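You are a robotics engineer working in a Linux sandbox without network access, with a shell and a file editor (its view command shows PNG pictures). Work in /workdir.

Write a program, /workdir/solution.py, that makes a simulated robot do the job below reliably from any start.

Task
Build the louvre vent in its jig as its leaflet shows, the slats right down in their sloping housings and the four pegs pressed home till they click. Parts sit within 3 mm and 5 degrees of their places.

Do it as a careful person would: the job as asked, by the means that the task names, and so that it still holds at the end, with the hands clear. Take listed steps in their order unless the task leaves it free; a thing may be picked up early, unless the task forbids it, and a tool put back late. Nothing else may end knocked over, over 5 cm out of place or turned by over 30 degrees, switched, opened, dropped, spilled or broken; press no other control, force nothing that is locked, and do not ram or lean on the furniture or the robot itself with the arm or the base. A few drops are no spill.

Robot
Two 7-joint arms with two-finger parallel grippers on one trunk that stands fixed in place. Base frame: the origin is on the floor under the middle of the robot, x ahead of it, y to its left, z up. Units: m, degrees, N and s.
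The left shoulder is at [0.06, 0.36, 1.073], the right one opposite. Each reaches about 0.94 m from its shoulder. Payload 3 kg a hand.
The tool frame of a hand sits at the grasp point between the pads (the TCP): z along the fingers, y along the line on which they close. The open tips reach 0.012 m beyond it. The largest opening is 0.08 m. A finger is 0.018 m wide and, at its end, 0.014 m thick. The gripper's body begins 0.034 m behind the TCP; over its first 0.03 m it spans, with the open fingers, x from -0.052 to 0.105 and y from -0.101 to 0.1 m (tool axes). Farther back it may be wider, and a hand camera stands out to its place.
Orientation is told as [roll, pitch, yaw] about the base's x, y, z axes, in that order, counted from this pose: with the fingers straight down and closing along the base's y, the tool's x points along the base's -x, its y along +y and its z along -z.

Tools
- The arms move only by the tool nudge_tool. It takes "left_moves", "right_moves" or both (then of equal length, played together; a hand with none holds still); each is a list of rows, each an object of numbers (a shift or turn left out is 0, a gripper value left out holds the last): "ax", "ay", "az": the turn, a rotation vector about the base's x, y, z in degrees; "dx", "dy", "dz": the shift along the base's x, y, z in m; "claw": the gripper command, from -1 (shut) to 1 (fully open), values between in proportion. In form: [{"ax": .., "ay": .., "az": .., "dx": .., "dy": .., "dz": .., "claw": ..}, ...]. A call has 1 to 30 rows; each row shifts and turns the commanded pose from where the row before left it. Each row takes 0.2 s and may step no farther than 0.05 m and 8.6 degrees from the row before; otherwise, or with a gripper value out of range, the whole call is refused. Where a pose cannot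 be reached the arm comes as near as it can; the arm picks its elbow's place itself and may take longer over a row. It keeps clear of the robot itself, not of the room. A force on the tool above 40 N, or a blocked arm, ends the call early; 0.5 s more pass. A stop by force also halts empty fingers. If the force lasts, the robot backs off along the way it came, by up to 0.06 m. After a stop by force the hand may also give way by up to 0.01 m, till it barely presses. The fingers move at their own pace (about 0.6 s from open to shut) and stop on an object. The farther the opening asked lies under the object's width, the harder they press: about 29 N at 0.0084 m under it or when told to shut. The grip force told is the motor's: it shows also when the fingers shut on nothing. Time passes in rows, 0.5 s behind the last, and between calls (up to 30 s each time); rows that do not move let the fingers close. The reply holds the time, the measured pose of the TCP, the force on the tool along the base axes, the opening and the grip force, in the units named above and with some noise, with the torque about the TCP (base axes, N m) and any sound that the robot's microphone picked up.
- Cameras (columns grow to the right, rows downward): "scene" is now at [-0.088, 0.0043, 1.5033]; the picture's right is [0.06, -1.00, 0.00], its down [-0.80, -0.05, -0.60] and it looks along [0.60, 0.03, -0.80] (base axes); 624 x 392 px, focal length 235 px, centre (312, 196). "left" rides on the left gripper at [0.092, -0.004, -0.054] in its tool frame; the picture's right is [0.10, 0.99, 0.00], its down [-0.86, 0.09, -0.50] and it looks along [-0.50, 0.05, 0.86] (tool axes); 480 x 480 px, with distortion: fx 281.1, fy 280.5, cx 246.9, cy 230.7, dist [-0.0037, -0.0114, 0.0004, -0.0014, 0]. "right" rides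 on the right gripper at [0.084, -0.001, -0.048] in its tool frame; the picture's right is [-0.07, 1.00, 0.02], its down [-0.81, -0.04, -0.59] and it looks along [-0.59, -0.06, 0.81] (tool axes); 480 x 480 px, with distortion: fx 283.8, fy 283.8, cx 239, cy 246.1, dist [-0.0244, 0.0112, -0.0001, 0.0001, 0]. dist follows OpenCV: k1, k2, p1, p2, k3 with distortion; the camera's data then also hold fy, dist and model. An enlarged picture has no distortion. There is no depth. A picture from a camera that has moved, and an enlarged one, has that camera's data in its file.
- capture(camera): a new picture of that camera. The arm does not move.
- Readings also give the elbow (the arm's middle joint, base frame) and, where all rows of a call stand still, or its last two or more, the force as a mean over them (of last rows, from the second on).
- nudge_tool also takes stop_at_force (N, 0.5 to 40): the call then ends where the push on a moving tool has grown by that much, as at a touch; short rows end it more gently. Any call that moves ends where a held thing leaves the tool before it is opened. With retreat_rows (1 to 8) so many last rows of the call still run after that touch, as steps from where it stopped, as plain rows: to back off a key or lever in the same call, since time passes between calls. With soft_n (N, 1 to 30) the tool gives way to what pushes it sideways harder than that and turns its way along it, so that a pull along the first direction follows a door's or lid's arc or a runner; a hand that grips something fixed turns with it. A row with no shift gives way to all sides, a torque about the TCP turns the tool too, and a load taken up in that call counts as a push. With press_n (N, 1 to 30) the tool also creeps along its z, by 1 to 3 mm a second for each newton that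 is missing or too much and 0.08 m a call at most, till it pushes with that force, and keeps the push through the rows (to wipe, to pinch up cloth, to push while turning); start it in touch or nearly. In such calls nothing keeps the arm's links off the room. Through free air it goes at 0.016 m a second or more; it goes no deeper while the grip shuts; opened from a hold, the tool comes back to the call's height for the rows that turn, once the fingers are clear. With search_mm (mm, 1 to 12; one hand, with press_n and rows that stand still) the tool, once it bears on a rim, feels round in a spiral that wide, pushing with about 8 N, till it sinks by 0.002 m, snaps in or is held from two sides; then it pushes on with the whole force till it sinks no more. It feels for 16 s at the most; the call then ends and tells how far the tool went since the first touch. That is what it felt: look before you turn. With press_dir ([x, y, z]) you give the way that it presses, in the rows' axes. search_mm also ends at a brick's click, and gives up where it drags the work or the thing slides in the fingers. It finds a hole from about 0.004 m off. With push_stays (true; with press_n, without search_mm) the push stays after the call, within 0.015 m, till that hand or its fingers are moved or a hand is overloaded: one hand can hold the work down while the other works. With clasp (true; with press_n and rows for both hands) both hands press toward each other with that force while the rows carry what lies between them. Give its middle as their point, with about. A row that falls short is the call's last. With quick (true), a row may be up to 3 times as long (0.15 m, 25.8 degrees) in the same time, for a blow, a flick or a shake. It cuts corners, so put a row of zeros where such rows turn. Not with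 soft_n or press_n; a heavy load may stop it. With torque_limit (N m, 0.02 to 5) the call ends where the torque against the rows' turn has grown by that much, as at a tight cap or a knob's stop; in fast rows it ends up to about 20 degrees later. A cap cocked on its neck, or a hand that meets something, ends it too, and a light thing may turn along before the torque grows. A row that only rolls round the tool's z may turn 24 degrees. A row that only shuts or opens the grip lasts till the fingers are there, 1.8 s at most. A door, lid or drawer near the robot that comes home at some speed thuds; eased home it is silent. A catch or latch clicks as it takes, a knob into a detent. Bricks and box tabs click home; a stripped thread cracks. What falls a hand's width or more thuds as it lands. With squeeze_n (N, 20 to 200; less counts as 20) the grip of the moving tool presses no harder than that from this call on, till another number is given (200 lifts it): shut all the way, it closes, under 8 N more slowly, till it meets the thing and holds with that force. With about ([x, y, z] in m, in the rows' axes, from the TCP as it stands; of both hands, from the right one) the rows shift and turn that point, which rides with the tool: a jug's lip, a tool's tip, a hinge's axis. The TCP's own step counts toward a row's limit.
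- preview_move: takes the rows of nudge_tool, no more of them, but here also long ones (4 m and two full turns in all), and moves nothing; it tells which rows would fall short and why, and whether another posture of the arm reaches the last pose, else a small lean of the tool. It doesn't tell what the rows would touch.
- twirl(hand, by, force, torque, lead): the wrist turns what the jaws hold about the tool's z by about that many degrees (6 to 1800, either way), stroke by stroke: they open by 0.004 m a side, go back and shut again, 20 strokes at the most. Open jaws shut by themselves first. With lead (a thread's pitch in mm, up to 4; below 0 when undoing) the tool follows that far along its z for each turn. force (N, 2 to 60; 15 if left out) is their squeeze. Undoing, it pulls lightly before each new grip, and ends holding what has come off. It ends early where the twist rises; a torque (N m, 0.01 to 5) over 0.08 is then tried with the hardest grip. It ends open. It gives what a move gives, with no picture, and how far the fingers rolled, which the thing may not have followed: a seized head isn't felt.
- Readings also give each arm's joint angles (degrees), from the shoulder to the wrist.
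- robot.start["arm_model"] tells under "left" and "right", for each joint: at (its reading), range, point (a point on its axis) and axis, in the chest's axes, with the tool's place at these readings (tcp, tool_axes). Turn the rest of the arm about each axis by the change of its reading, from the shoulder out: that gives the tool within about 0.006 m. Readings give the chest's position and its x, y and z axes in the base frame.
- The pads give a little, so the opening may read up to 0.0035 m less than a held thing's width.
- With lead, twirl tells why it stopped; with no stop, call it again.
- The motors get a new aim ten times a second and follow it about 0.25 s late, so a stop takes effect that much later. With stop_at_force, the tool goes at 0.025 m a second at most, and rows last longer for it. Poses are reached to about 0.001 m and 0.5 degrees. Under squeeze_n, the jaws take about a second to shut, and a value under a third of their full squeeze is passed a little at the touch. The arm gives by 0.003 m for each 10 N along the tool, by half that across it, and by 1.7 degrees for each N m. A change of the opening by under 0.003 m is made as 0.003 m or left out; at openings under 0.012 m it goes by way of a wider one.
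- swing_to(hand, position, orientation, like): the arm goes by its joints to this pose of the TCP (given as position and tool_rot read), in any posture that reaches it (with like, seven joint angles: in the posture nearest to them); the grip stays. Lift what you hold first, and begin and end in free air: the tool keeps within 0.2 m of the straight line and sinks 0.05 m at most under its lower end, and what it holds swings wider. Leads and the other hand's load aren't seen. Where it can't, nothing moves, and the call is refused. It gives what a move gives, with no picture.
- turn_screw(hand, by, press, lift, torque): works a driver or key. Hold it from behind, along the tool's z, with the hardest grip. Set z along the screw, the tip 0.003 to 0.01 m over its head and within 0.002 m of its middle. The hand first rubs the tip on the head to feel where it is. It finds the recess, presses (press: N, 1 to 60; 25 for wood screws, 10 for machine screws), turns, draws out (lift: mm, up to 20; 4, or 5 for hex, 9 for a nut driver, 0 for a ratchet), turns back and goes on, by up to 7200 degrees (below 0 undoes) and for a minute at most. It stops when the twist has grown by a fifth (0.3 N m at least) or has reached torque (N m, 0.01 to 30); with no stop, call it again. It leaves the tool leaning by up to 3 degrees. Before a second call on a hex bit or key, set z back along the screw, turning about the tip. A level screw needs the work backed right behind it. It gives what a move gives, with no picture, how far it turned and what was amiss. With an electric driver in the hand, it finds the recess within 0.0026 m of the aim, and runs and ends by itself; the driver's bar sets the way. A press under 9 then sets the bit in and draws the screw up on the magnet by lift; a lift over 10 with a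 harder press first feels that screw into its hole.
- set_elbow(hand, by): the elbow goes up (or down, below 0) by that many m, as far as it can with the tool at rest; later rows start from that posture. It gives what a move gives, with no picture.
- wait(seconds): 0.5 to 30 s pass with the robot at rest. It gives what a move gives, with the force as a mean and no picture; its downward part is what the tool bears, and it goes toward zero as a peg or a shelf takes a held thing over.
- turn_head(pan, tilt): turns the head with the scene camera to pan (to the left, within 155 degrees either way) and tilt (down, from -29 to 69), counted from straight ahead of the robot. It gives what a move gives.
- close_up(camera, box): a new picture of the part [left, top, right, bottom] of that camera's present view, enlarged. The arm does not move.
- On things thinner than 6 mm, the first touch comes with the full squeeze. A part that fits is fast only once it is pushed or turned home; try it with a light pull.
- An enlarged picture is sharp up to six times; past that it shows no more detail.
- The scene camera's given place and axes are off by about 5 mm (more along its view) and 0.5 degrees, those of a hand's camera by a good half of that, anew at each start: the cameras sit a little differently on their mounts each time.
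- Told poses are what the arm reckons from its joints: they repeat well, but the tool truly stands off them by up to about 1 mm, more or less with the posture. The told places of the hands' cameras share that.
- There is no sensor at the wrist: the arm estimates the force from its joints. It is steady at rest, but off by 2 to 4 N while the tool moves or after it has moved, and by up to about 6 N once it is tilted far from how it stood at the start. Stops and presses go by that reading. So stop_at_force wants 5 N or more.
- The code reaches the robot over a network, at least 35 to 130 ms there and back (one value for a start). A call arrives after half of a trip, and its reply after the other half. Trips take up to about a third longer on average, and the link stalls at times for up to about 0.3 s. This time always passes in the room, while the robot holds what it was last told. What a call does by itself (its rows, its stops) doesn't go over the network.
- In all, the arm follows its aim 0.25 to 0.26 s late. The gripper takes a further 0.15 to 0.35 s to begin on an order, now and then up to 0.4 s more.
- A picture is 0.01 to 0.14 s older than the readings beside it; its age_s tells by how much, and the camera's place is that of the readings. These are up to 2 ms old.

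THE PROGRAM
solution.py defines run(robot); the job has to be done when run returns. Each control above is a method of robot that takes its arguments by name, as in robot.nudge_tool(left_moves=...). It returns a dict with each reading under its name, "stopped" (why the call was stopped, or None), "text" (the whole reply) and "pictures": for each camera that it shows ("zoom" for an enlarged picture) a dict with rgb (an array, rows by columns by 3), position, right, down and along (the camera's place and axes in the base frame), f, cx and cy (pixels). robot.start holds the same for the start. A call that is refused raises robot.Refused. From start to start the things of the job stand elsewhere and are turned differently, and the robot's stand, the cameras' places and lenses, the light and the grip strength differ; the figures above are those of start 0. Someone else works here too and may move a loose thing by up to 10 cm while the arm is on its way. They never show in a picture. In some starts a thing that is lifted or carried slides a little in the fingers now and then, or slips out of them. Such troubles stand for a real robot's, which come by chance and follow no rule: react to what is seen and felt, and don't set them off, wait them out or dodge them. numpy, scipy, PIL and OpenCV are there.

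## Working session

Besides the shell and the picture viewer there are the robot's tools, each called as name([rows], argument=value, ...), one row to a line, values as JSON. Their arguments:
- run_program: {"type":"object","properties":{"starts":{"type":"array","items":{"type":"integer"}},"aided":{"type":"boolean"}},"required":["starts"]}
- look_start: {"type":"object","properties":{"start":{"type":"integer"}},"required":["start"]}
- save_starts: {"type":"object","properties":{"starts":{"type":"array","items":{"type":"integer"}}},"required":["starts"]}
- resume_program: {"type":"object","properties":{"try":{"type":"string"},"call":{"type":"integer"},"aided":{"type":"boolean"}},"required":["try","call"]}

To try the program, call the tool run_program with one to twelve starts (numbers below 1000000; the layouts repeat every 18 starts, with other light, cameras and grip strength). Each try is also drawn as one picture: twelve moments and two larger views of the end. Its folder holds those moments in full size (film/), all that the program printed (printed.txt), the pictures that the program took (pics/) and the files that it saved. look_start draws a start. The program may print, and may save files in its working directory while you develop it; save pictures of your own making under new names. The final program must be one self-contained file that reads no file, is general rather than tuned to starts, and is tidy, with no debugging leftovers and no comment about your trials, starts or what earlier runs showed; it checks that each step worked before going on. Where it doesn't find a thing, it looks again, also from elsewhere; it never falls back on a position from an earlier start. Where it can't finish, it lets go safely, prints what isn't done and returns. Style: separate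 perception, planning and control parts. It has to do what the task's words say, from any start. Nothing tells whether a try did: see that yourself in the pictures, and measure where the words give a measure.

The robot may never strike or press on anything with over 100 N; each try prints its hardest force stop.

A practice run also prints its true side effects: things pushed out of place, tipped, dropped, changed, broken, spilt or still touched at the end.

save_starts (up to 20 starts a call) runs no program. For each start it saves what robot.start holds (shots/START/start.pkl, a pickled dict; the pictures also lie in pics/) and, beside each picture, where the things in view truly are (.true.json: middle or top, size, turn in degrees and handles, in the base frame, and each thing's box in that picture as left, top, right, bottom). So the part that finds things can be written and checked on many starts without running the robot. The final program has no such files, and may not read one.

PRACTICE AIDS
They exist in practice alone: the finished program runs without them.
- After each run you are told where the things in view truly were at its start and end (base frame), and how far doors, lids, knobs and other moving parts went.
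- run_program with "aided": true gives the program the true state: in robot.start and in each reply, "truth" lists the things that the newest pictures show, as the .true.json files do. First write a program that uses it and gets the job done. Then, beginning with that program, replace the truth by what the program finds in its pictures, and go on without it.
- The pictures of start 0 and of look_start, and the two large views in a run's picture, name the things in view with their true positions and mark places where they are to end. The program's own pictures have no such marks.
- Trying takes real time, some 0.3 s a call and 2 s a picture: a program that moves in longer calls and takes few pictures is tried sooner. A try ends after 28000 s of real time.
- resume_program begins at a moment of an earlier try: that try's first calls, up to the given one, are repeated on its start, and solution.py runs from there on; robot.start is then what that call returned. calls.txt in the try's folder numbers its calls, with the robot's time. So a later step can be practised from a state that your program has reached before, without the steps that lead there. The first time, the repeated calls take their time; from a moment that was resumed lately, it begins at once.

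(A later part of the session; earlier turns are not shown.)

View /workdir/pics/m0.png

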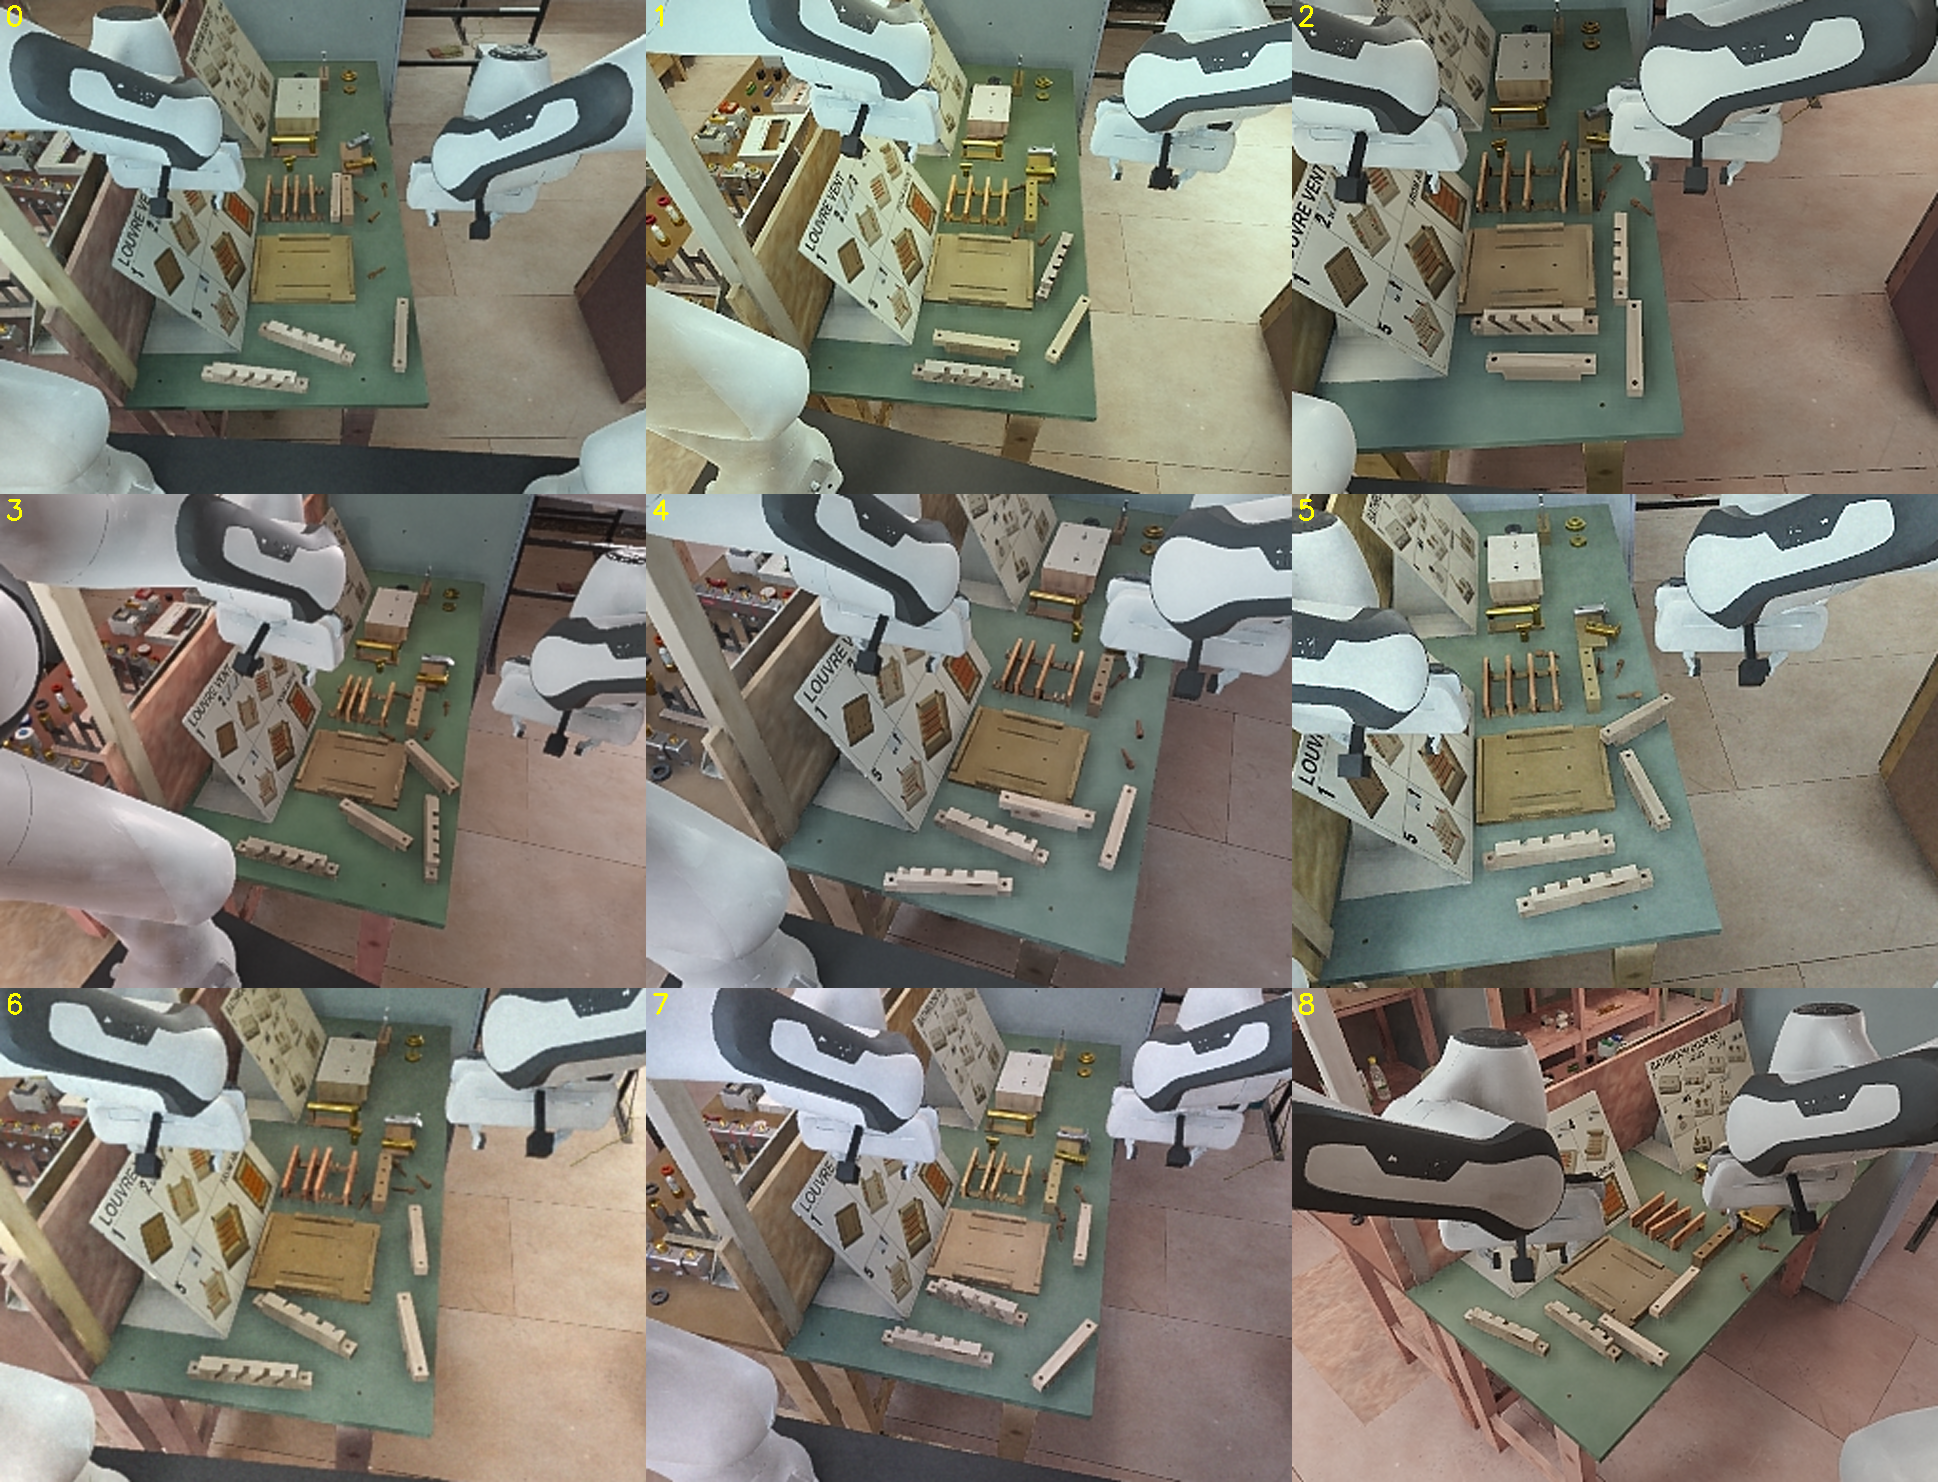

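View /workdir/pics/m1.png

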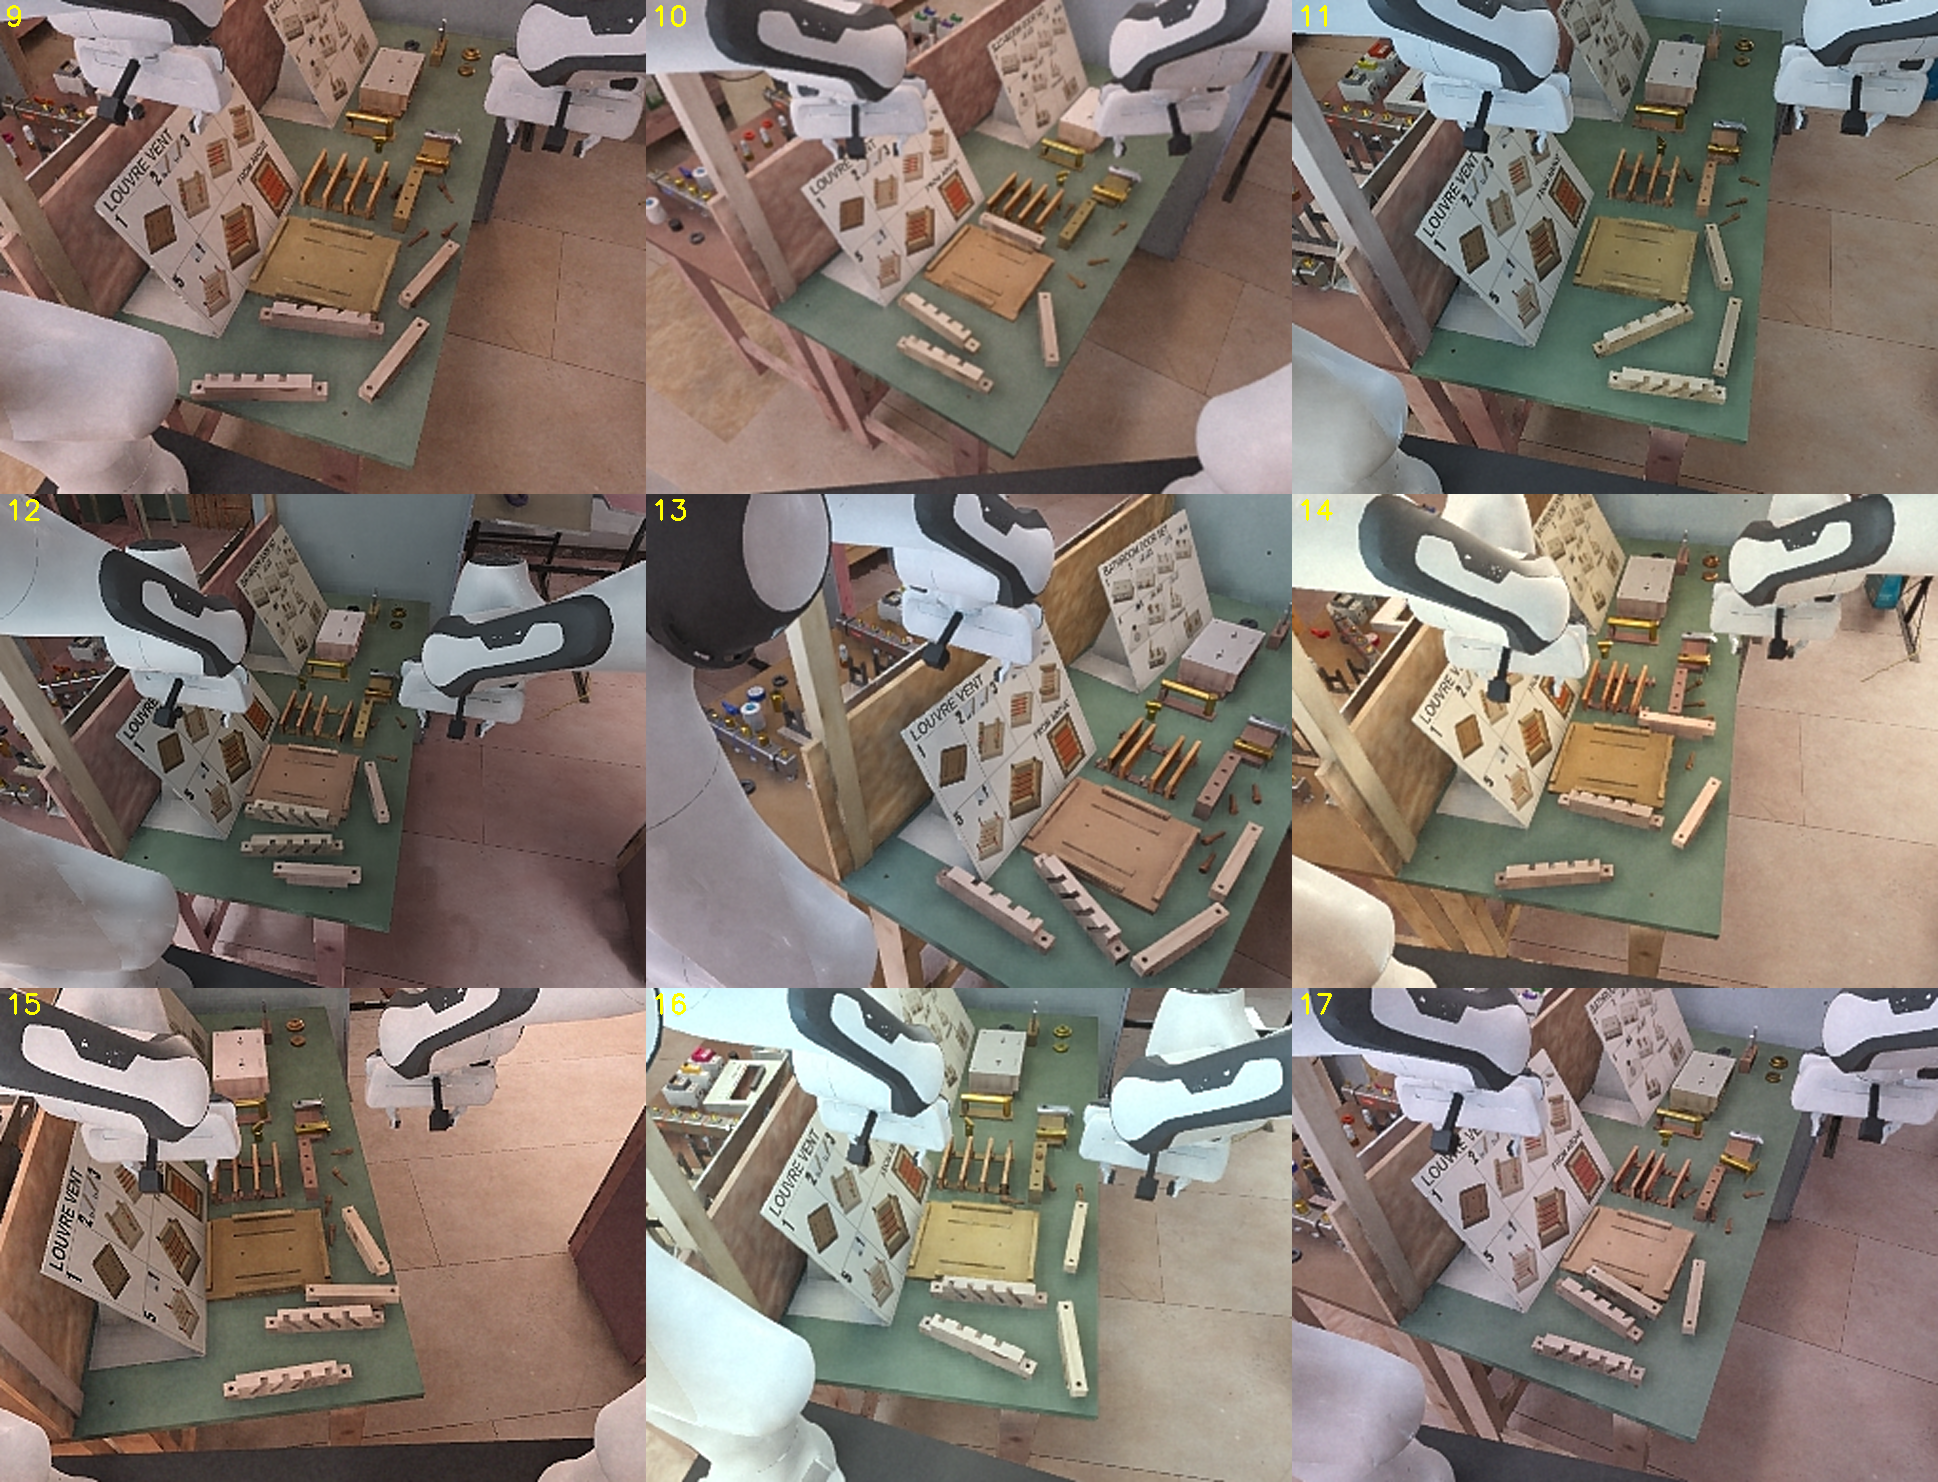

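```bash
cd /workdir; python3 -c "
import json,pickle
for s in range(18):
    th={}
    for c in ['scene','left','right']:
        for t in json.load(open(f'shots/{s}/pics/000_{c}.true.json'))['things']:
            th[(t['name'],tuple(t['centre']))]=t
    d=pickle.load(open(f'shots/{s}/start.pkl','rb'))
    p=d['pictures']['scene']
    print('==',s,d['left_position'],d['right_position'],p['position'],p['f'],p['rgb'].shape,d['head pan, tilt'], d['pictures']['right']['f'],d['pictures']['right']['rgb'].shape)
    out={}
    for k,t in sorted(th.items()):
        if 'manifold' in k[0]: continue
        out.setdefault(k[0]+str(t['size']),[]).append('%.2f,%.2f,%.3f/%d/%d'%(*t['centre'],t['yaw'],t['tilt']))
    for k,v in out.items(): print('  ',k,' '.join(v))
" | cut -c1-150 | head -150
cat > solution.py <<'E'
import numpy as np
def run(robot):
    robot.nudge_tool(left_moves=[dict(dy=0.02,dz=0.02,dx=-0.005)]*10,right_moves=[dict(dy=-0.01,dz=0.01)]*10)
    robot.capture(camera='scene')
    robot.close_up(camera='scene',box=[270,150,334,210])
    robot.close_up(camera='scene',box=[270,120,350,170])
    robot.close_up(camera='scene',box=[240,195,360,255])
    r=robot.swing_to(hand='right',position=[0.55,0.02,0.93],orientation=[0,-20,90])
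    print(r['text'])
    robot.capture(camera='right')
    robot.close_up(camera='right',box=[60,60,420,420])
    robot.close_up(camera='right',box=[60,100,240,330])
    robot.close_up(camera='right',box=[220,100,420,330])
E
```

```text
== 0 [0.4702, 0.2644, 1.0005] [0.4927, -0.199, 0.959] [-0.088   0.0043  1.5033] 235.3 (392, 624, 3) [3.2, 53.1] 283.8 (480, 480, 3)
   cedar slat[0.138, 0.008, 0.037] 0.77,0.20,0.742/4/0 0.78,0.15,0.742/4/0 0.78,0.13,0.742/4/0 0.78,0.09,0.742/7/0
   lapped rail[0.16, 0.022, 0.04] 0.39,-0.12,0.738/-5/0 0.78,0.03,0.738/-179/0
   left stile[0.022, 0.2, 0.04] 0.36,0.07,0.738/-18/0
   louvre vent leaflet[0.43, 0.197, 0.272] 0.55,0.31,0.854/4/0
   oak peg[0.014, 0.014, 0.05] 0.56,-0.08,0.724/-112/85 0.74,-0.07,0.724/-97/85 0.82,-0.03,0.724/103/85 0.84,-0.10,0.724/-110/85
   right stile[0.022, 0.2, 0.04] 0.28,0.16,0.738/-4/0
== 1 [0.5051, 0.3192, 1.0514] [0.5645, -0.1105, 1.0381] [-0.0891  0.0187  1.5046] 238.0 (392, 624, 3) [14.0, 52.1] 289.6 (480, 480, 3)
   cedar slat[0.143, 0.008, 0.038] 0.77,0.29,0.740/9/0 0.77,0.24,0.740/9/0 0.78,0.20,0.740/9/0 0.79,0.15,0.740/9/0
   lapped rail[0.166, 0.023, 0.041] 0.36,0.12,0.736/-84/0 0.44,-0.05,0.736/-18/0
   left stile[0.023, 0.207, 0.041] 0.62,-0.00,0.736/-99/0
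   louvre vent leaflet[0.424, 0.194, 0.268] 0.54,0.38,0.850/9/0
   oak peg[0.014, 0.014, 0.052] 0.70,0.04,0.722/-23/84 0.71,0.10,0.722/-70/85 0.85,0.06,0.722/31/84 0.87,0.13,0.722/125/84
   right stile[0.023, 0.207, 0.041] 0.30,0.12,0.736/7/0
== 2 [0.4542, 0.3353, 1.0138] [0.4833, -0.0413, 1.0308] [-0.0876  0.0055  1.5038] 300.6 (392, 624, 3) [4.2, 52.7] 281.8 (480, 480, 3)
   cedar slat[0.144, 0.008, 0.038] 0.76,0.34,0.743/8/0 0.77,0.29,0.743/8/0 0.78,0.25,0.743/8/0 0.79,0.18,0.738/3/0
   lapped rail[0.166, 0.023, 0.041] 0.35,0.15,0.739/-87/0 0.40,0.01,0.739/-176/0
   left stile[0.023, 0.208, 0.041] 0.44,0.18,0.739/-175/0
   louvre vent leaflet[0.428, 0.196, 0.271] 0.53,0.43,0.854/8/0
   oak peg[0.015, 0.015, 0.052] 0.74,0.02,0.725/-128/84 0.75,0.10,0.725/-123/85 0.84,0.08,0.725/-137/85 0.90,0.20,0.725/-125/85
   right stile[0.023, 0.208, 0.041] 0.60,0.05,0.739/-86/0
== 3 [0.4447, 0.3831, 1.0552] [0.5522, -0.035, 0.9884] [-0.0933  0.036   1.5076] 251.8 (392, 624, 3) [27.0, 49.9] 330.5 (480, 480, 3)
   cedar slat[0.139, 0.008, 0.037] 0.79,0.43,0.737/12/0 0.80,0.40,0.737/11/0 0.80,0.38,0.737/13/0 0.81,0.32,0.737/11/0
   lapped rail[0.161, 0.022, 0.04] 0.45,0.20,0.733/-102/0 0.65,0.15,0.734/-122/1
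   left stile[0.022, 0.201, 0.04] 0.48,0.10,0.733/-71/0
   louvre vent leaflet[0.391, 0.179, 0.247] 0.55,0.53,0.836/11/0
   oak peg[0.014, 0.014, 0.05] 0.72,0.28,0.719/5/85 0.78,0.19,0.719/-71/85 0.88,0.19,0.719/-99/85 0.89,0.31,0.719/153/85
   right stile[0.022, 0.201, 0.04] 0.31,0.33,0.733/10/0
== 4 [0.4801, 0.2931, 0.9819] [0.4797, -0.0732, 1.0425] [-0.0915  0.021   1.5024] 292.9 (392, 624, 3) [16.2, 53.7] 292.5 (480, 480, 3)
   cedar slat[0.135, 0.008, 0.036] 0.78,0.19,0.742/-1/0 0.78,0.12,0.742/-2/0 0.78,0.16,0.742/-2/0 0.78,0.06,0.737/-1/0
   lapped rail[0.156, 0.021, 0.039] 0.45,0.05,0.738/90/0 0.45,-0.07,0.738/174/0
   left stile[0.021, 0.195, 0.039] 0.38,0.13,0.738/-9/0
   louvre vent leaflet[0.424, 0.194, 0.268] 0.57,0.34,0.853/-2/0
   oak peg[0.014, 0.014, 0.049] 0.61,-0.07,0.724/-38/85 0.70,-0.08,0.724/-56/85 0.72,0.01,0.745/127/0 0.82,-0.02,0.724/-141/85
   right stile[0.021, 0.195, 0.039] 0.28,0.17,0.738/-166/0
== 5 [0.4011, 0.2732, 0.9788] [0.4971, -0.1508, 1.0214] [-8.6600e-02 -1.0000e-04  1.5049e+00] 301.5 (392, 624, 3) [-0.1, 51.9] 340.4 (480, 480, 3)
   cedar slat[0.14, 0.008, 0.037] 0.76,0.25,0.750/7/0 0.77,0.20,0.750/7/0 0.77,0.16,0.750/7/0 0.78,0.12,0.750/7/0
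   lapped rail[0.162, 0.022, 0.04] 0.50,-0.05,0.746/21/0 0.67,-0.04,0.747/-52/1
   left stile[0.022, 0.202, 0.04] 0.39,0.10,0.746/9/0
   louvre vent leaflet[0.426, 0.195, 0.269] 0.54,0.34,0.861/8/0
   oak peg[0.014, 0.014, 0.051] 0.76,-0.03,0.732/160/85 0.83,-0.01,0.732/166/84 0.85,0.03,0.732/4/84 0.88,0.14,0.732/-98/84
   right stile[0.022, 0.202, 0.04] 0.32,0.04,0.746/-165/0
== 6 [0.4731, 0.2738, 1.0292] [0.527, -0.1819, 1.0529] [-0.0874  0.0079  1.5043] 278.5 (392, 624, 3) [5.9, 52.3] 298.0 (480, 480, 3)
   cedar slat[0.141, 0.008, 0.038] 0.79,0.05,0.739/-4/0 0.80,0.14,0.739/-4/0 0.80,0.11,0.739/-6/0 0.80,0.18,0.739/-4/0
   lapped rail[0.163, 0.022, 0.041] 0.40,-0.08,0.736/11/0 0.62,-0.09,0.736/4/0
   left stile[0.022, 0.204, 0.041] 0.41,0.11,0.736/-26/0
   louvre vent leaflet[0.424, 0.195, 0.268] 0.59,0.32,0.849/-4/0
   oak peg[0.014, 0.014, 0.051] 0.74,0.02,0.721/163/84 0.79,-0.06,0.721/79/84 0.82,-0.11,0.721/32/84 0.86,-0.06,0.721/-148/84
   right stile[0.022, 0.204, 0.041] 0.31,0.18,0.736/0/0
== 7 [0.4761, 0.271, 1.015] [0.6441, -0.1741, 0.9767] [-0.0892  0.0143  1.5032] 254.8 (392, 624, 3) [10.8, 53.1] 321.0 (480, 480, 3)
   brass bathroom bolt[0.06, 0.081, 0.026] 0.93,-0.04,0.737/-14/0
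   cedar slat[0.142, 0.008, 0.038] 0.82,0.06,0.739/-2/0 0.82,0.12,0.739/-4/0 0.82,0.15,0.739/-2/0 0.82,0.19,0.739/-2/0
   lapped rail[0.164, 0.023, 0.041] 0.36,-0.07,0.735/-32/0 0.66,-0.08,0.735/178/0
   left stile[0.023, 0.205, 0.041] 0.45,0.11,0.735/168/0
   louvre vent leaflet[0.428, 0.196, 0.271] 0.61,0.32,0.850/-2/0
   oak peg[0.014, 0.014, 0.051] 0.68,-0.04,0.721/-107/85 0.74,-0.03,0.721/89/85 0.81,-0.07,0.721/-91/85 0.87,0.02,0.721/-54/85
   right stile[0.023, 0.205, 0.041] 0.34,0.16,0.735/177/0
== 8 [0.4076, 0.0475, 1.0488] [0.4522, -0.298, 1.0452] [-0.0829 -0.01    1.511 ] 260.7 (392, 624, 3) [-7.1, 47.4] 346.7 (480, 480, 3)
   cedar slat[0.132, 0.008, 0.035] 0.78,-0.28,0.744/-48/0 0.81,-0.25,0.744/-57/0 0.84,-0.23,0.744/-48/0 0.87,-0.20,0.744/-48/0
   lapped rail[0.152, 0.021, 0.038] 0.48,-0.11,0.741/44/0 0.59,-0.21,0.741/-46/0
   left stile[0.021, 0.19, 0.038] 0.52,-0.01,0.741/-47/0
   oak peg[0.013, 0.013, 0.048] 0.61,-0.38,0.727/-111/85 0.71,-0.46,0.727/-177/85 0.76,-0.42,0.727/-117/85 0.87,-0.40,0.727/-100/85
   right stile[0.021, 0.19, 0.038] 0.54,0.14,0.741/146/0
== 9 [0.4521, 0.4545, 1.0696] [0.6586, -0.0466, 1.0137] [-0.0906  0.0265  1.5036] 293.8 (392, 624, 3) [19.8, 52.1] 346.8 (480, 480, 3)
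   brass bathroom bolt[0.055, 0.075, 0.023] 0.91,0.14,0.741/2/0
   cedar slat[0.147, 0.009, 0.039] 0.77,0.37,0.744/2/0 0.77,0.32,0.744/2/0 0.77,0.27,0.744/2/0 0.77,0.23,0.744/2/0
   lapped rail[0.17, 0.023, 0.043] 0.39,0.08,0.740/-17/0 0.58,0.07,0.740/-18/0
   left stile[0.023, 0.213, 0.043] 0.43,0.22,0.740/11/0
   louvre vent leaflet[0.418, 0.192, 0.264] 0.55,0.48,0.851/2/0
   oak peg[0.015, 0.015, 0.053] 0.69,0.12,0.725/-143/85 0.73,0.06,0.725/-84/85 0.81,0.19,0.725/-70/85 0.83,0.09,0.725/-73/85
   right stile[0.023, 0.213, 0.043] 0.27,0.27,0.740/-161/0
== 10 [0.5992, 0.1096, 1.0425] [0.5975, -0.3604, 1.0211] [-0.0867 -0.0064  1.5051] 253.1 (392, 624, 3) [-4.8, 51.7] 324.2 (480, 480, 3)
   brass bathroom bolt[0.06, 0.082, 0.024] 0.80,-0.41,0.749/-37/0
   brass thumbturn[0.018, 0.032, 0.04] 0.87,-0.30,0.747/18/0
   cedar slat[0.135, 0.008, 0.036] 0.75,-0.25,0.750/-37/0 0.77,-0.21,0.750/-36/0 0.80,-0.18,0.750/-37/0 0.82,-0.15,0.750/-37/0
   lapped rail[0.157, 0.022, 0.039] 0.42,-0.19,0.746/176/0 0.69,-0.15,0.746/-128/0
   left stile[0.022, 0.196, 0.039] 0.46,0.02,0.746/-44/0
   louvre vent leaflet[0.39, 0.179, 0.246] 0.73,0.08,0.850/-37/0
   oak peg[0.014, 0.014, 0.049] 0.55,-0.27,0.732/97/85 0.60,-0.33,0.732/-142/85 0.69,-0.41,0.732/-167/85 0.77,-0.30,0.732/-150/85
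   right stile[0.022, 0.196, 0.039] 0.37,0.01,0.746/146/0
   silver tubular latch[0.055, 0.083, 0.025] 0.87,-0.46,0.749/-37/0
== 11 [0.5263, 0.2934, 1.0175] [0.6638, -0.184, 1.0142] [-0.087   0.0144  1.5003] 283.5 (392, 624, 3) [10.6, 53.1] 262.4 (480, 480, 3)
   brass bathroom bolt[0.056, 0.075, 0.026] 0.94,-0.04,0.734/-2/0
   cedar slat[0.131, 0.008, 0.035] 0.81,0.06,0.733/-2/0 0.81,0.10,0.733/-2/0 0.81,0.14,0.733/-2/0 0.81,0.18,0.733/-2/0
   lapped rail[0.151, 0.021, 0.038] 0.43,-0.08,0.730/-6/0 0.61,-0.05,0.730/16/0
   left stile[0.021, 0.189, 0.038] 0.43,0.06,0.730/37/0
   louvre vent leaflet[0.4, 0.184, 0.253] 0.56,0.32,0.838/-3/0
   oak peg[0.013, 0.013, 0.047] 0.73,-0.07,0.717/-162/85 0.79,-0.08,0.717/-178/85 0.86,0.03,0.717/89/85 0.86,-0.11,0.717/-102/84
   right stile[0.021, 0.189, 0.038] 0.32,0.01,0.730/2/0
== 12 [0.4716, 0.4089, 0.999] [0.5797, -0.0245, 0.9823] [-0.0864  0.0211  1.5091] 238.2 (392, 624, 3) [15.2, 48.8] 297.3 (480, 480, 3)
   cedar slat[0.144, 0.008, 0.038] 0.82,0.29,0.743/4/0 0.82,0.38,0.743/3/0 0.82,0.23,0.738/0/0 0.82,0.34,0.743/3/0
   lapped rail[0.166, 0.023, 0.041] 0.36,0.17,0.739/-79/0 0.60,0.10,0.739/22/0
   left stile[0.023, 0.208, 0.041] 0.49,0.27,0.739/-176/0
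   louvre vent leaflet[0.428, 0.196, 0.271] 0.61,0.49,0.854/4/0
   oak peg[0.015, 0.015, 0.052] 0.74,0.10,0.724/150/85 0.86,0.15,0.724/-81/85 0.88,0.09,0.724/-34/85 0.90,0.18,0.746/3/0
   right stile[0.023, 0.208, 0.041] 0.42,0.24,0.739/16/0
== 13 [0.564, 0.4015, 1.0295] [0.5614, -0.1721, 1.0195] [-0.0899  0.0401  1.5152] 322.5 (392, 624, 3) [28.4, 44.5] 310.7 (480, 480, 3)
   cedar slat[0.146, 0.008, 0.039] 0.83,0.10,0.740/-7/0 0.83,0.13,0.740/-7/0 0.84,0.19,0.740/-7/0 0.85,0.22,0.740/-6/0
   lapped rail[0.169, 0.023, 0.042] 0.46,0.01,0.736/-29/0 0.64,-0.03,0.736/-9/0
   left stile[0.023, 0.212, 0.042] 0.39,0.28,0.736/-11/0
   louvre vent leaflet[0.398, 0.182, 0.251] 0.64,0.38,0.841/-7/0
   oak peg[0.015, 0.015, 0.053] 0.65,0.01,0.721/-11/84 0.70,0.01,0.721/-96/85 0.80,-0.00,0.721/14/84 0.85,-0.03,0.721/14/84
   right stile[0.023, 0.212, 0.042] 0.46,0.17,0.736/-32/0
== 14 [0.4928, 0.2335, 0.9938] [0.6735, -0.1415, 0.9648] [-0.0875  0.0102  1.5045] 265.6 (392, 624, 3) [7.6, 52.1] 325.5 (480, 480, 3)
   brass bathroom bolt[0.058, 0.078, 0.023] 0.94,-0.04,0.732/-3/0
   cedar slat[0.139, 0.008, 0.037] 0.80,0.08,0.734/-6/0 0.80,0.13,0.734/-4/0 0.81,0.20,0.734/-3/0 0.81,0.15,0.734/-3/0
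   lapped rail[0.161, 0.022, 0.04] 0.48,-0.06,0.731/-23/0 0.70,-0.01,0.731/-95/0
   left stile[0.022, 0.201, 0.04] 0.32,0.18,0.731/12/0
   louvre vent leaflet[0.404, 0.185, 0.255] 0.62,0.33,0.838/-4/0
   oak peg[0.014, 0.014, 0.05] 0.62,-0.04,0.716/-11/84 0.75,-0.06,0.716/167/85 0.79,-0.04,0.716/167/85 0.85,-0.04,0.716/-161/85
   right stile[0.022, 0.201, 0.04] 0.47,0.10,0.731/172/0
   silver tubular latch[0.059, 0.088, 0.024] 1.02,-0.04,0.733/-3/0
== 15 [0.485, 0.2045, 0.9972] [0.6335, -0.1824, 0.9665] [-0.0887 -0.0018  1.5022] 268.3 (392, 624, 3) [-1.4, 53.9] 310.6 (480, 480, 3)
   brass bathroom bolt[0.06, 0.08, 0.025] 0.92,0.01,0.739/6/0
   cedar slat[0.144, 0.008, 0.038] 0.76,0.22,0.741/6/0 0.76,0.17,0.741/6/0 0.77,0.13,0.741/6/0 0.77,0.09,0.741/6/0
   lapped rail[0.166, 0.023, 0.041] 0.43,-0.06,0.738/87/0 0.56,-0.09,0.738/21/0
   left stile[0.023, 0.208, 0.041] 0.39,-0.01,0.738/-178/0
   louvre vent leaflet[0.428, 0.196, 0.271] 0.54,0.32,0.852/6/0
   oak peg[0.015, 0.015, 0.052] 0.59,-0.03,0.723/175/84 0.68,-0.02,0.723/-97/85 0.76,-0.05,0.723/-149/84 0.85,-0.06,0.723/28/85
   right stile[0.023, 0.208, 0.041] 0.28,0.06,0.738/8/0
== 16 [0.5065, 0.3464, 0.9724] [0.5551, -0.0436, 0.9709] [-0.0909  0.0222  1.5035] 274.4 (392, 624, 3) [16.9, 52.8] 306.3 (480, 480, 3)
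   brass thumbturn[0.019, 0.034, 0.042] 0.90,0.34,0.747/-42/0
   cedar slat[0.146, 0.008, 0.039] 0.76,0.35,0.751/9/0 0.77,0.31,0.751/9/0 0.77,0.26,0.751/9/0 0.78,0.22,0.751/9/0
   lapped rail[0.169, 0.023, 0.042] 0.37,-0.00,0.748/19/0 0.62,0.04,0.748/3/0
   left stile[0.023, 0.211, 0.042] 0.45,0.16,0.748/-170/0
   louvre vent leaflet[0.419, 0.192, 0.265] 0.53,0.44,0.859/9/0
   oak peg[0.015, 0.015, 0.053] 0.70,0.18,0.733/-17/85 0.76,0.05,0.733/-96/85 0.78,0.12,0.733/92/85 0.81,0.15,0.755/9/0
   right stile[0.023, 0.211, 0.042] 0.34,0.15,0.748/171/0
== 17 [0.4752, 0.3366, 1.0517] [0.6555, -0.1969, 1.03] [-0.088   0.0159  1.5052] 271.3 (392, 624, 3) [11.9, 51.6] 341.5 (480, 480, 3)
   brass bathroom bolt[0.062, 0.083, 0.027] 0.90,-0.06,0.753/-24/0
   cedar slat[0.137, 0.008, 0.037] 0.80,0.07,0.753/-10/0 0.81,0.12,0.753/-9/0 0.82,0.15,0.753/-10/0 0.82,0.19,0.753/-10/0
   lapped rail[0.158, 0.022, 0.04] 0.47,0.12,0.750/65/1 0.49,-0.00,0.750/180/0
   left stile[0.022, 0.198, 0.04] 0.43,0.17,0.750/-26/0
   louvre vent leaflet[0.428, 0.196, 0.271] 0.63,0.35,0.865/-10/0
   oak peg[0.014, 0.014, 0.049] 0.71,-0.06,0.736/-66/85 0.74,-0.02,0.736/-69/85 0.80,0.04,0.736/-102/85 0.82,-0.10,0.736/-128/85
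   right stile[0.022, 0.198, 0.04] 0.33,0.16,0.750/-7/0
```

run_program(starts=[0], aided=true)

```text
start 0: the program ran to its end; ended at 6 s after 10 calls; force stops 0; side effects: none; picture: runs/003_start0/film.png
truly, at the start (base frame, m): left stile middle [0.363, 0.069, 0.738], turned -18.0 degrees; lapped rail middle [0.387, -0.118, 0.738], turned -5.0 degrees; right stile middle [0.282, 0.158, 0.738], turned -4.0 degrees; lapped rail middle [0.784, 0.027, 0.738], turned -179.0 degrees; cedar slat middle [0.781, 0.088, 0.742], turned 7.0 degrees; cedar slat middle [0.78, 0.127, 0.742], turned 4.0 degrees; cedar slat middle [0.776, 0.155, 0.742], turned 4.0 degrees; cedar slat middle [0.773, 0.198, 0.742], turned 4.0 degrees; oak peg middle [0.562, -0.076, 0.724], turned -112.0 degrees; oak peg middle [0.744, -0.072, 0.724], turned -97.0 degrees; oak peg middle [0.818, -0.034, 0.724], turned 103.0 degrees; oak peg middle [0.843, -0.099, 0.724], turned -110.0 degrees; louvre vent leaflet middle [0.551, 0.309, 0.854], turned 4.0 degrees; manifold leaflet middle [0.537, 0.531, 0.854], turned -176.0 degrees
truly, at the end (base frame, m): left stile middle [0.363, 0.069, 0.738], turned -18.0 degrees; lapped rail middle [0.387, -0.118, 0.738], turned -5.0 degrees; right stile middle [0.282, 0.158, 0.738], turned -4.0 degrees; lapped rail middle [0.784, 0.027, 0.738], turned -179.0 degrees; cedar slat middle [0.781, 0.088, 0.742], turned 7.0 degrees; cedar slat middle [0.78, 0.127, 0.742], turned 4.0 degrees; cedar slat middle [0.776, 0.155, 0.742], turned 4.0 degrees; cedar slat middle [0.773, 0.198, 0.742], turned 4.0 degrees; oak peg middle [0.744, -0.072, 0.724], turned -97.0 degrees; oak peg middle [0.818, -0.034, 0.724], turned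 103.0 degrees; oak peg middle [0.843, -0.099, 0.724], turned -110.0 degrees; louvre vent leaflet middle [0.551, 0.309, 0.854], turned 4.0 degrees; manifold leaflet middle [0.537, 0.531, 0.854], turned -176.0 degrees; brass bathroom bolt middle [0.931, -0.031, 0.74], turned 17.0 degrees; brass thumbturn middle [0.919, 0.159, 0.739], turned 24.0 degrees
clock: 5.2
left_position: [0.4196, 0.4641, 1.2001]
left_tool_rot: [0.1, 0.1, 0.0]
left_wrist_force: [-0.7, 0.0, -0.3]
left_ft_torque: [-0.06, 0.07, 0.13]
left_finger_gap: 0.0801
left_finger_force: 0.0
left_joint angles: [-4.3, -34.0, -9.0, 131.8, -5.2, 81.9, -11.0]
left_elbow: [-0.05, 0.365, 1.3808]
right_position: [0.55, 0.0203, 0.9303]
right_tool_rot: [0.3, -19.9, 89.9]
right_wrist_force: [-0.5, -0.4, -0.1]
right_ft_torque: [-0.07, -0.01, 0.1]
right_finger_gap: 0.0801
right_finger_force: 0.1
right_joint angles: [-7.5, 25.1, 44.1, 120.3, -0.6, 30.3, -57.3]
right_elbow: [0.2539, -0.3271, 1.3338]
the left forearm leant on something, up to 6 N
chest position: [-0.0001, 0.0002, 1.073]
chest axes: [[1.0, 0.0001, 0.0], [-0.0001, 1.0, 0.0], [0.0, 0.0, 1.0]]
head pan, tilt: [3.2, 53.1]
```

```bash
cd /workdir/runs/003_start0; ls -R; cat printed.txt calls.txt; cat pics/*zoom.json; python3 -c "
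from PIL import Image;import glob
for f in sorted(glob.glob('pics/*.png')): print(f,Image.open(f).size)"
```

```text
.:
calls.txt
film
film.png
pics
printed.txt
solution.py

./film:
00_0s.png
01_0s.png
02_0s.png
03_3s.png
04_3s.png
05_3s.png
06_3s.png
07_3s.png
08_3s.png
09_6s.png
10_6s.png
11_6s.png

./pics:
000_left.json
000_left.png
000_right.json
000_right.png
000_scene.json
000_scene.png
002_scene.json
002_scene.png
003_zoom.json
003_zoom.png
004_zoom.json
004_zoom.png
005_zoom.json
005_zoom.png
007_right.json
007_right.png
008_zoom.json
008_zoom.png
009_zoom.json
009_zoom.png
010_zoom.json
010_zoom.png
clock: 5.2
left_position: [0.4196, 0.4641, 1.2001]
left_tool_rot: [0.1, 0.1, 0.0]
left_wrist_force: [-0.7, 0.0, -0.3]
left_ft_torque: [-0.06, 0.07, 0.13]
left_finger_gap: 0.0801
left_finger_force: 0.0
left_joint angles: [-4.3, -34.0, -9.0, 131.8, -5.2, 81.9, -11.0]
left_elbow: [-0.05, 0.365, 1.3808]
right_position: [0.55, 0.0203, 0.9303]
right_tool_rot: [0.3, -19.9, 89.9]
right_wrist_force: [-0.5, -0.4, -0.1]
right_ft_torque: [-0.07, -0.01, 0.1]
right_finger_gap: 0.0801
right_finger_force: 0.1
right_joint angles: [-7.5, 25.1, 44.1, 120.3, -0.6, 30.3, -57.3]
right_elbow: [0.2539, -0.3271, 1.3338]
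the left forearm leant on something, up to 6 N
chest position: [-0.0001, 0.0002, 1.073]
chest axes: [[1.0, 0.0001, 0.0], [-0.0001, 1.0, 0.0], [0.0, 0.0, 1.0]]
head pan, tilt: [3.2, 53.1]
1 2.6 s nudge_tool
2 2.6 s capture
3 2.7 s close_up
4 2.8 s close_up
5 2.9 s close_up
6 5.2 s swing_to
7 5.3 s capture
8 5.3 s close_up
9 5.4 s close_up
10 5.6 s close_up
{"position": [-0.0878, 0.0044, 1.5033], "right": [0.0567, -0.9984, 0.0], "down": [-0.7981, -0.0453, -0.6008], "along": [0.5999, 0.034, -0.7994], "f": 1537.5, "cx": 377.3, "cy": 300.5, "age_s": 0.119}{"position": [-0.0878, 0.0044, 1.5033], "right": [0.0567, -0.9984, 0.0], "down": [-0.7981, -0.0453, -0.6008], "along": [0.5999, 0.034, -0.7994], "f": 1835.6, "cx": 327.6, "cy": 593.8, "age_s": 0.132}{"position": [-0.0879, 0.0044, 1.5033], "right": [0.0567, -0.9984, 0.0], "down": [-0.7981, -0.0453, -0.6008], "along": [0.5999, 0.034, -0.7994], "f": 1223.7, "cx": 374.4, "cy": 45.2, "age_s": 0.135}{"position": [0.5506, -0.0749, 0.9474], "right": [-0.9974, 0.0727, 0.0054], "down": [0.045, 0.5555, 0.8303], "along": [0.0573, 0.8284, -0.5573], "f": 373.6, "cx": 238.6, "cy": 248.0, "age_s": 0.135}{"position": [0.5506, -0.0751, 0.9474], "right": [-0.9973, 0.0731, 0.0055], "down": [0.0452, 0.5553, 0.8304], "along": [0.0576, 0.8285, -0.5571], "f": 586.1, "cx": 425.8, "cy": 304.9, "age_s": 0.115}{"position": [0.5506, -0.0751, 0.9474], "right": [-0.9973, 0.0735, 0.0055], "down": [0.0455, 0.5551, 0.8305], "along": [0.0579, 0.8286, -0.5569], "f": 586.1, "cx": 70.7, "cy": 304.9, "age_s": 0.134}pics/000_left.png (480, 480)
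pics/000_right.png (480, 480)
pics/000_scene.png (624, 392)
pics/002_scene.png (624, 392)
pics/003_zoom.png (624, 392)
pics/004_zoom.png (624, 392)
pics/005_zoom.png (624, 392)
pics/007_right.png (480, 480)
pics/008_zoom.png (480, 480)
pics/009_zoom.png (480, 480)
pics/010_zoom.png (480, 480)
```

View /workdir/runs/003_start0/film.png

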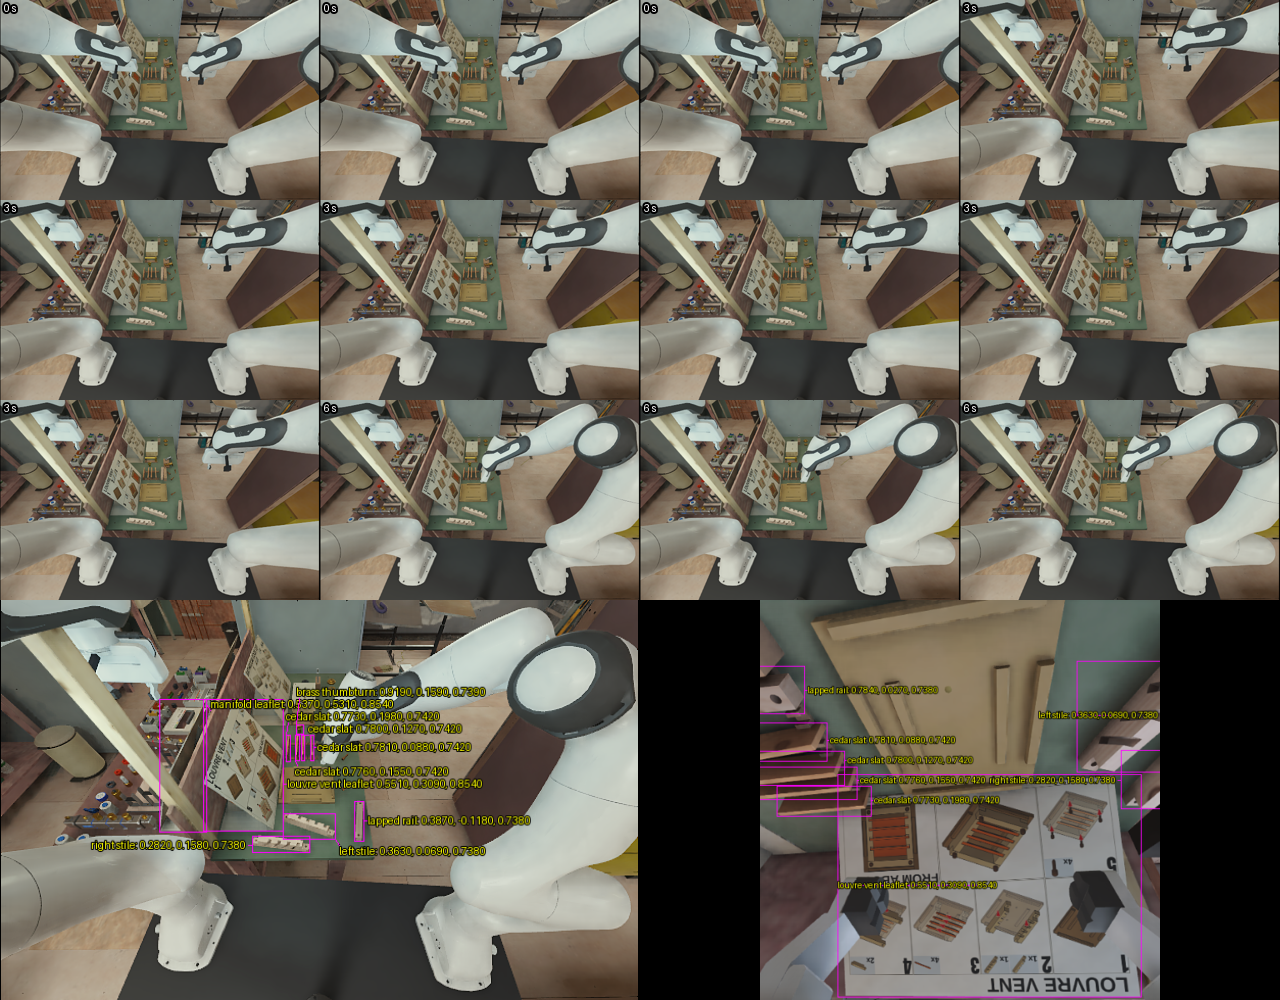

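```bash
cd /workdir; cat > mont.py <<'E'
import sys,cv2,numpy as np
# usage: mont.py out cols scale rot files...
out,cols,sc,rot=sys.argv[1],int(sys.argv[2]),float(sys.argv[3]),int(sys.argv[4])
ims=[]
for f in sys.argv[5:]:
    im=cv2.imread(f)
    if rot: im=im[::-1,::-1].copy()
    im=cv2.resize(im,None,fx=sc,fy=sc,interpolation=cv2.INTER_CUBIC if sc>1 else cv2.INTER_AREA)
    p=f.split('/'); lab=p[-1][:-4]
    if len(p)>2: lab=[x for x in p if 'start' in x][0]+' '+lab if any('start' in x for x in p) else lab
    cv2.putText(im,lab,(3,14),0,0.45,(0,255,255),1)
    ims.append(im)
H=max(i.shape[0] for i in ims);W=max(i.shape[1] for i in ims)
rows=(len(ims)+cols-1)//cols
M=np.zeros((rows*H,cols*W,3),np.uint8)
for k,im in enumerate(ims):
    M[k//cols*H:k//cols*H+im.shape[0],k%cols*W:k%cols*W+im.shape[1]]=im
cv2.imwrite(out,M)
E
python3 mont.py pics/a.png 2 1.2 0 runs/003_start0/pics/00[2345]*.png
cat > solution.py <<'E'
import numpy as np
def run(robot):
    robot.nudge_tool(left_moves=[dict(dz=0.02,dx=-0.005)]*10,right_moves=[dict(dy=-0.01,dz=0.01)]*10)
    r=robot.swing_to(hand='right',position=[0.56,0.02,0.98],orientation=[0,-45,94])
    print(r['text'])
    robot.capture(camera='right')
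    for y in (110,210):
      for x in (80,160,240,310):
        robot.close_up(camera='right',box=[x,y,x+110,y+110])
E
```

```text
(no output)
```

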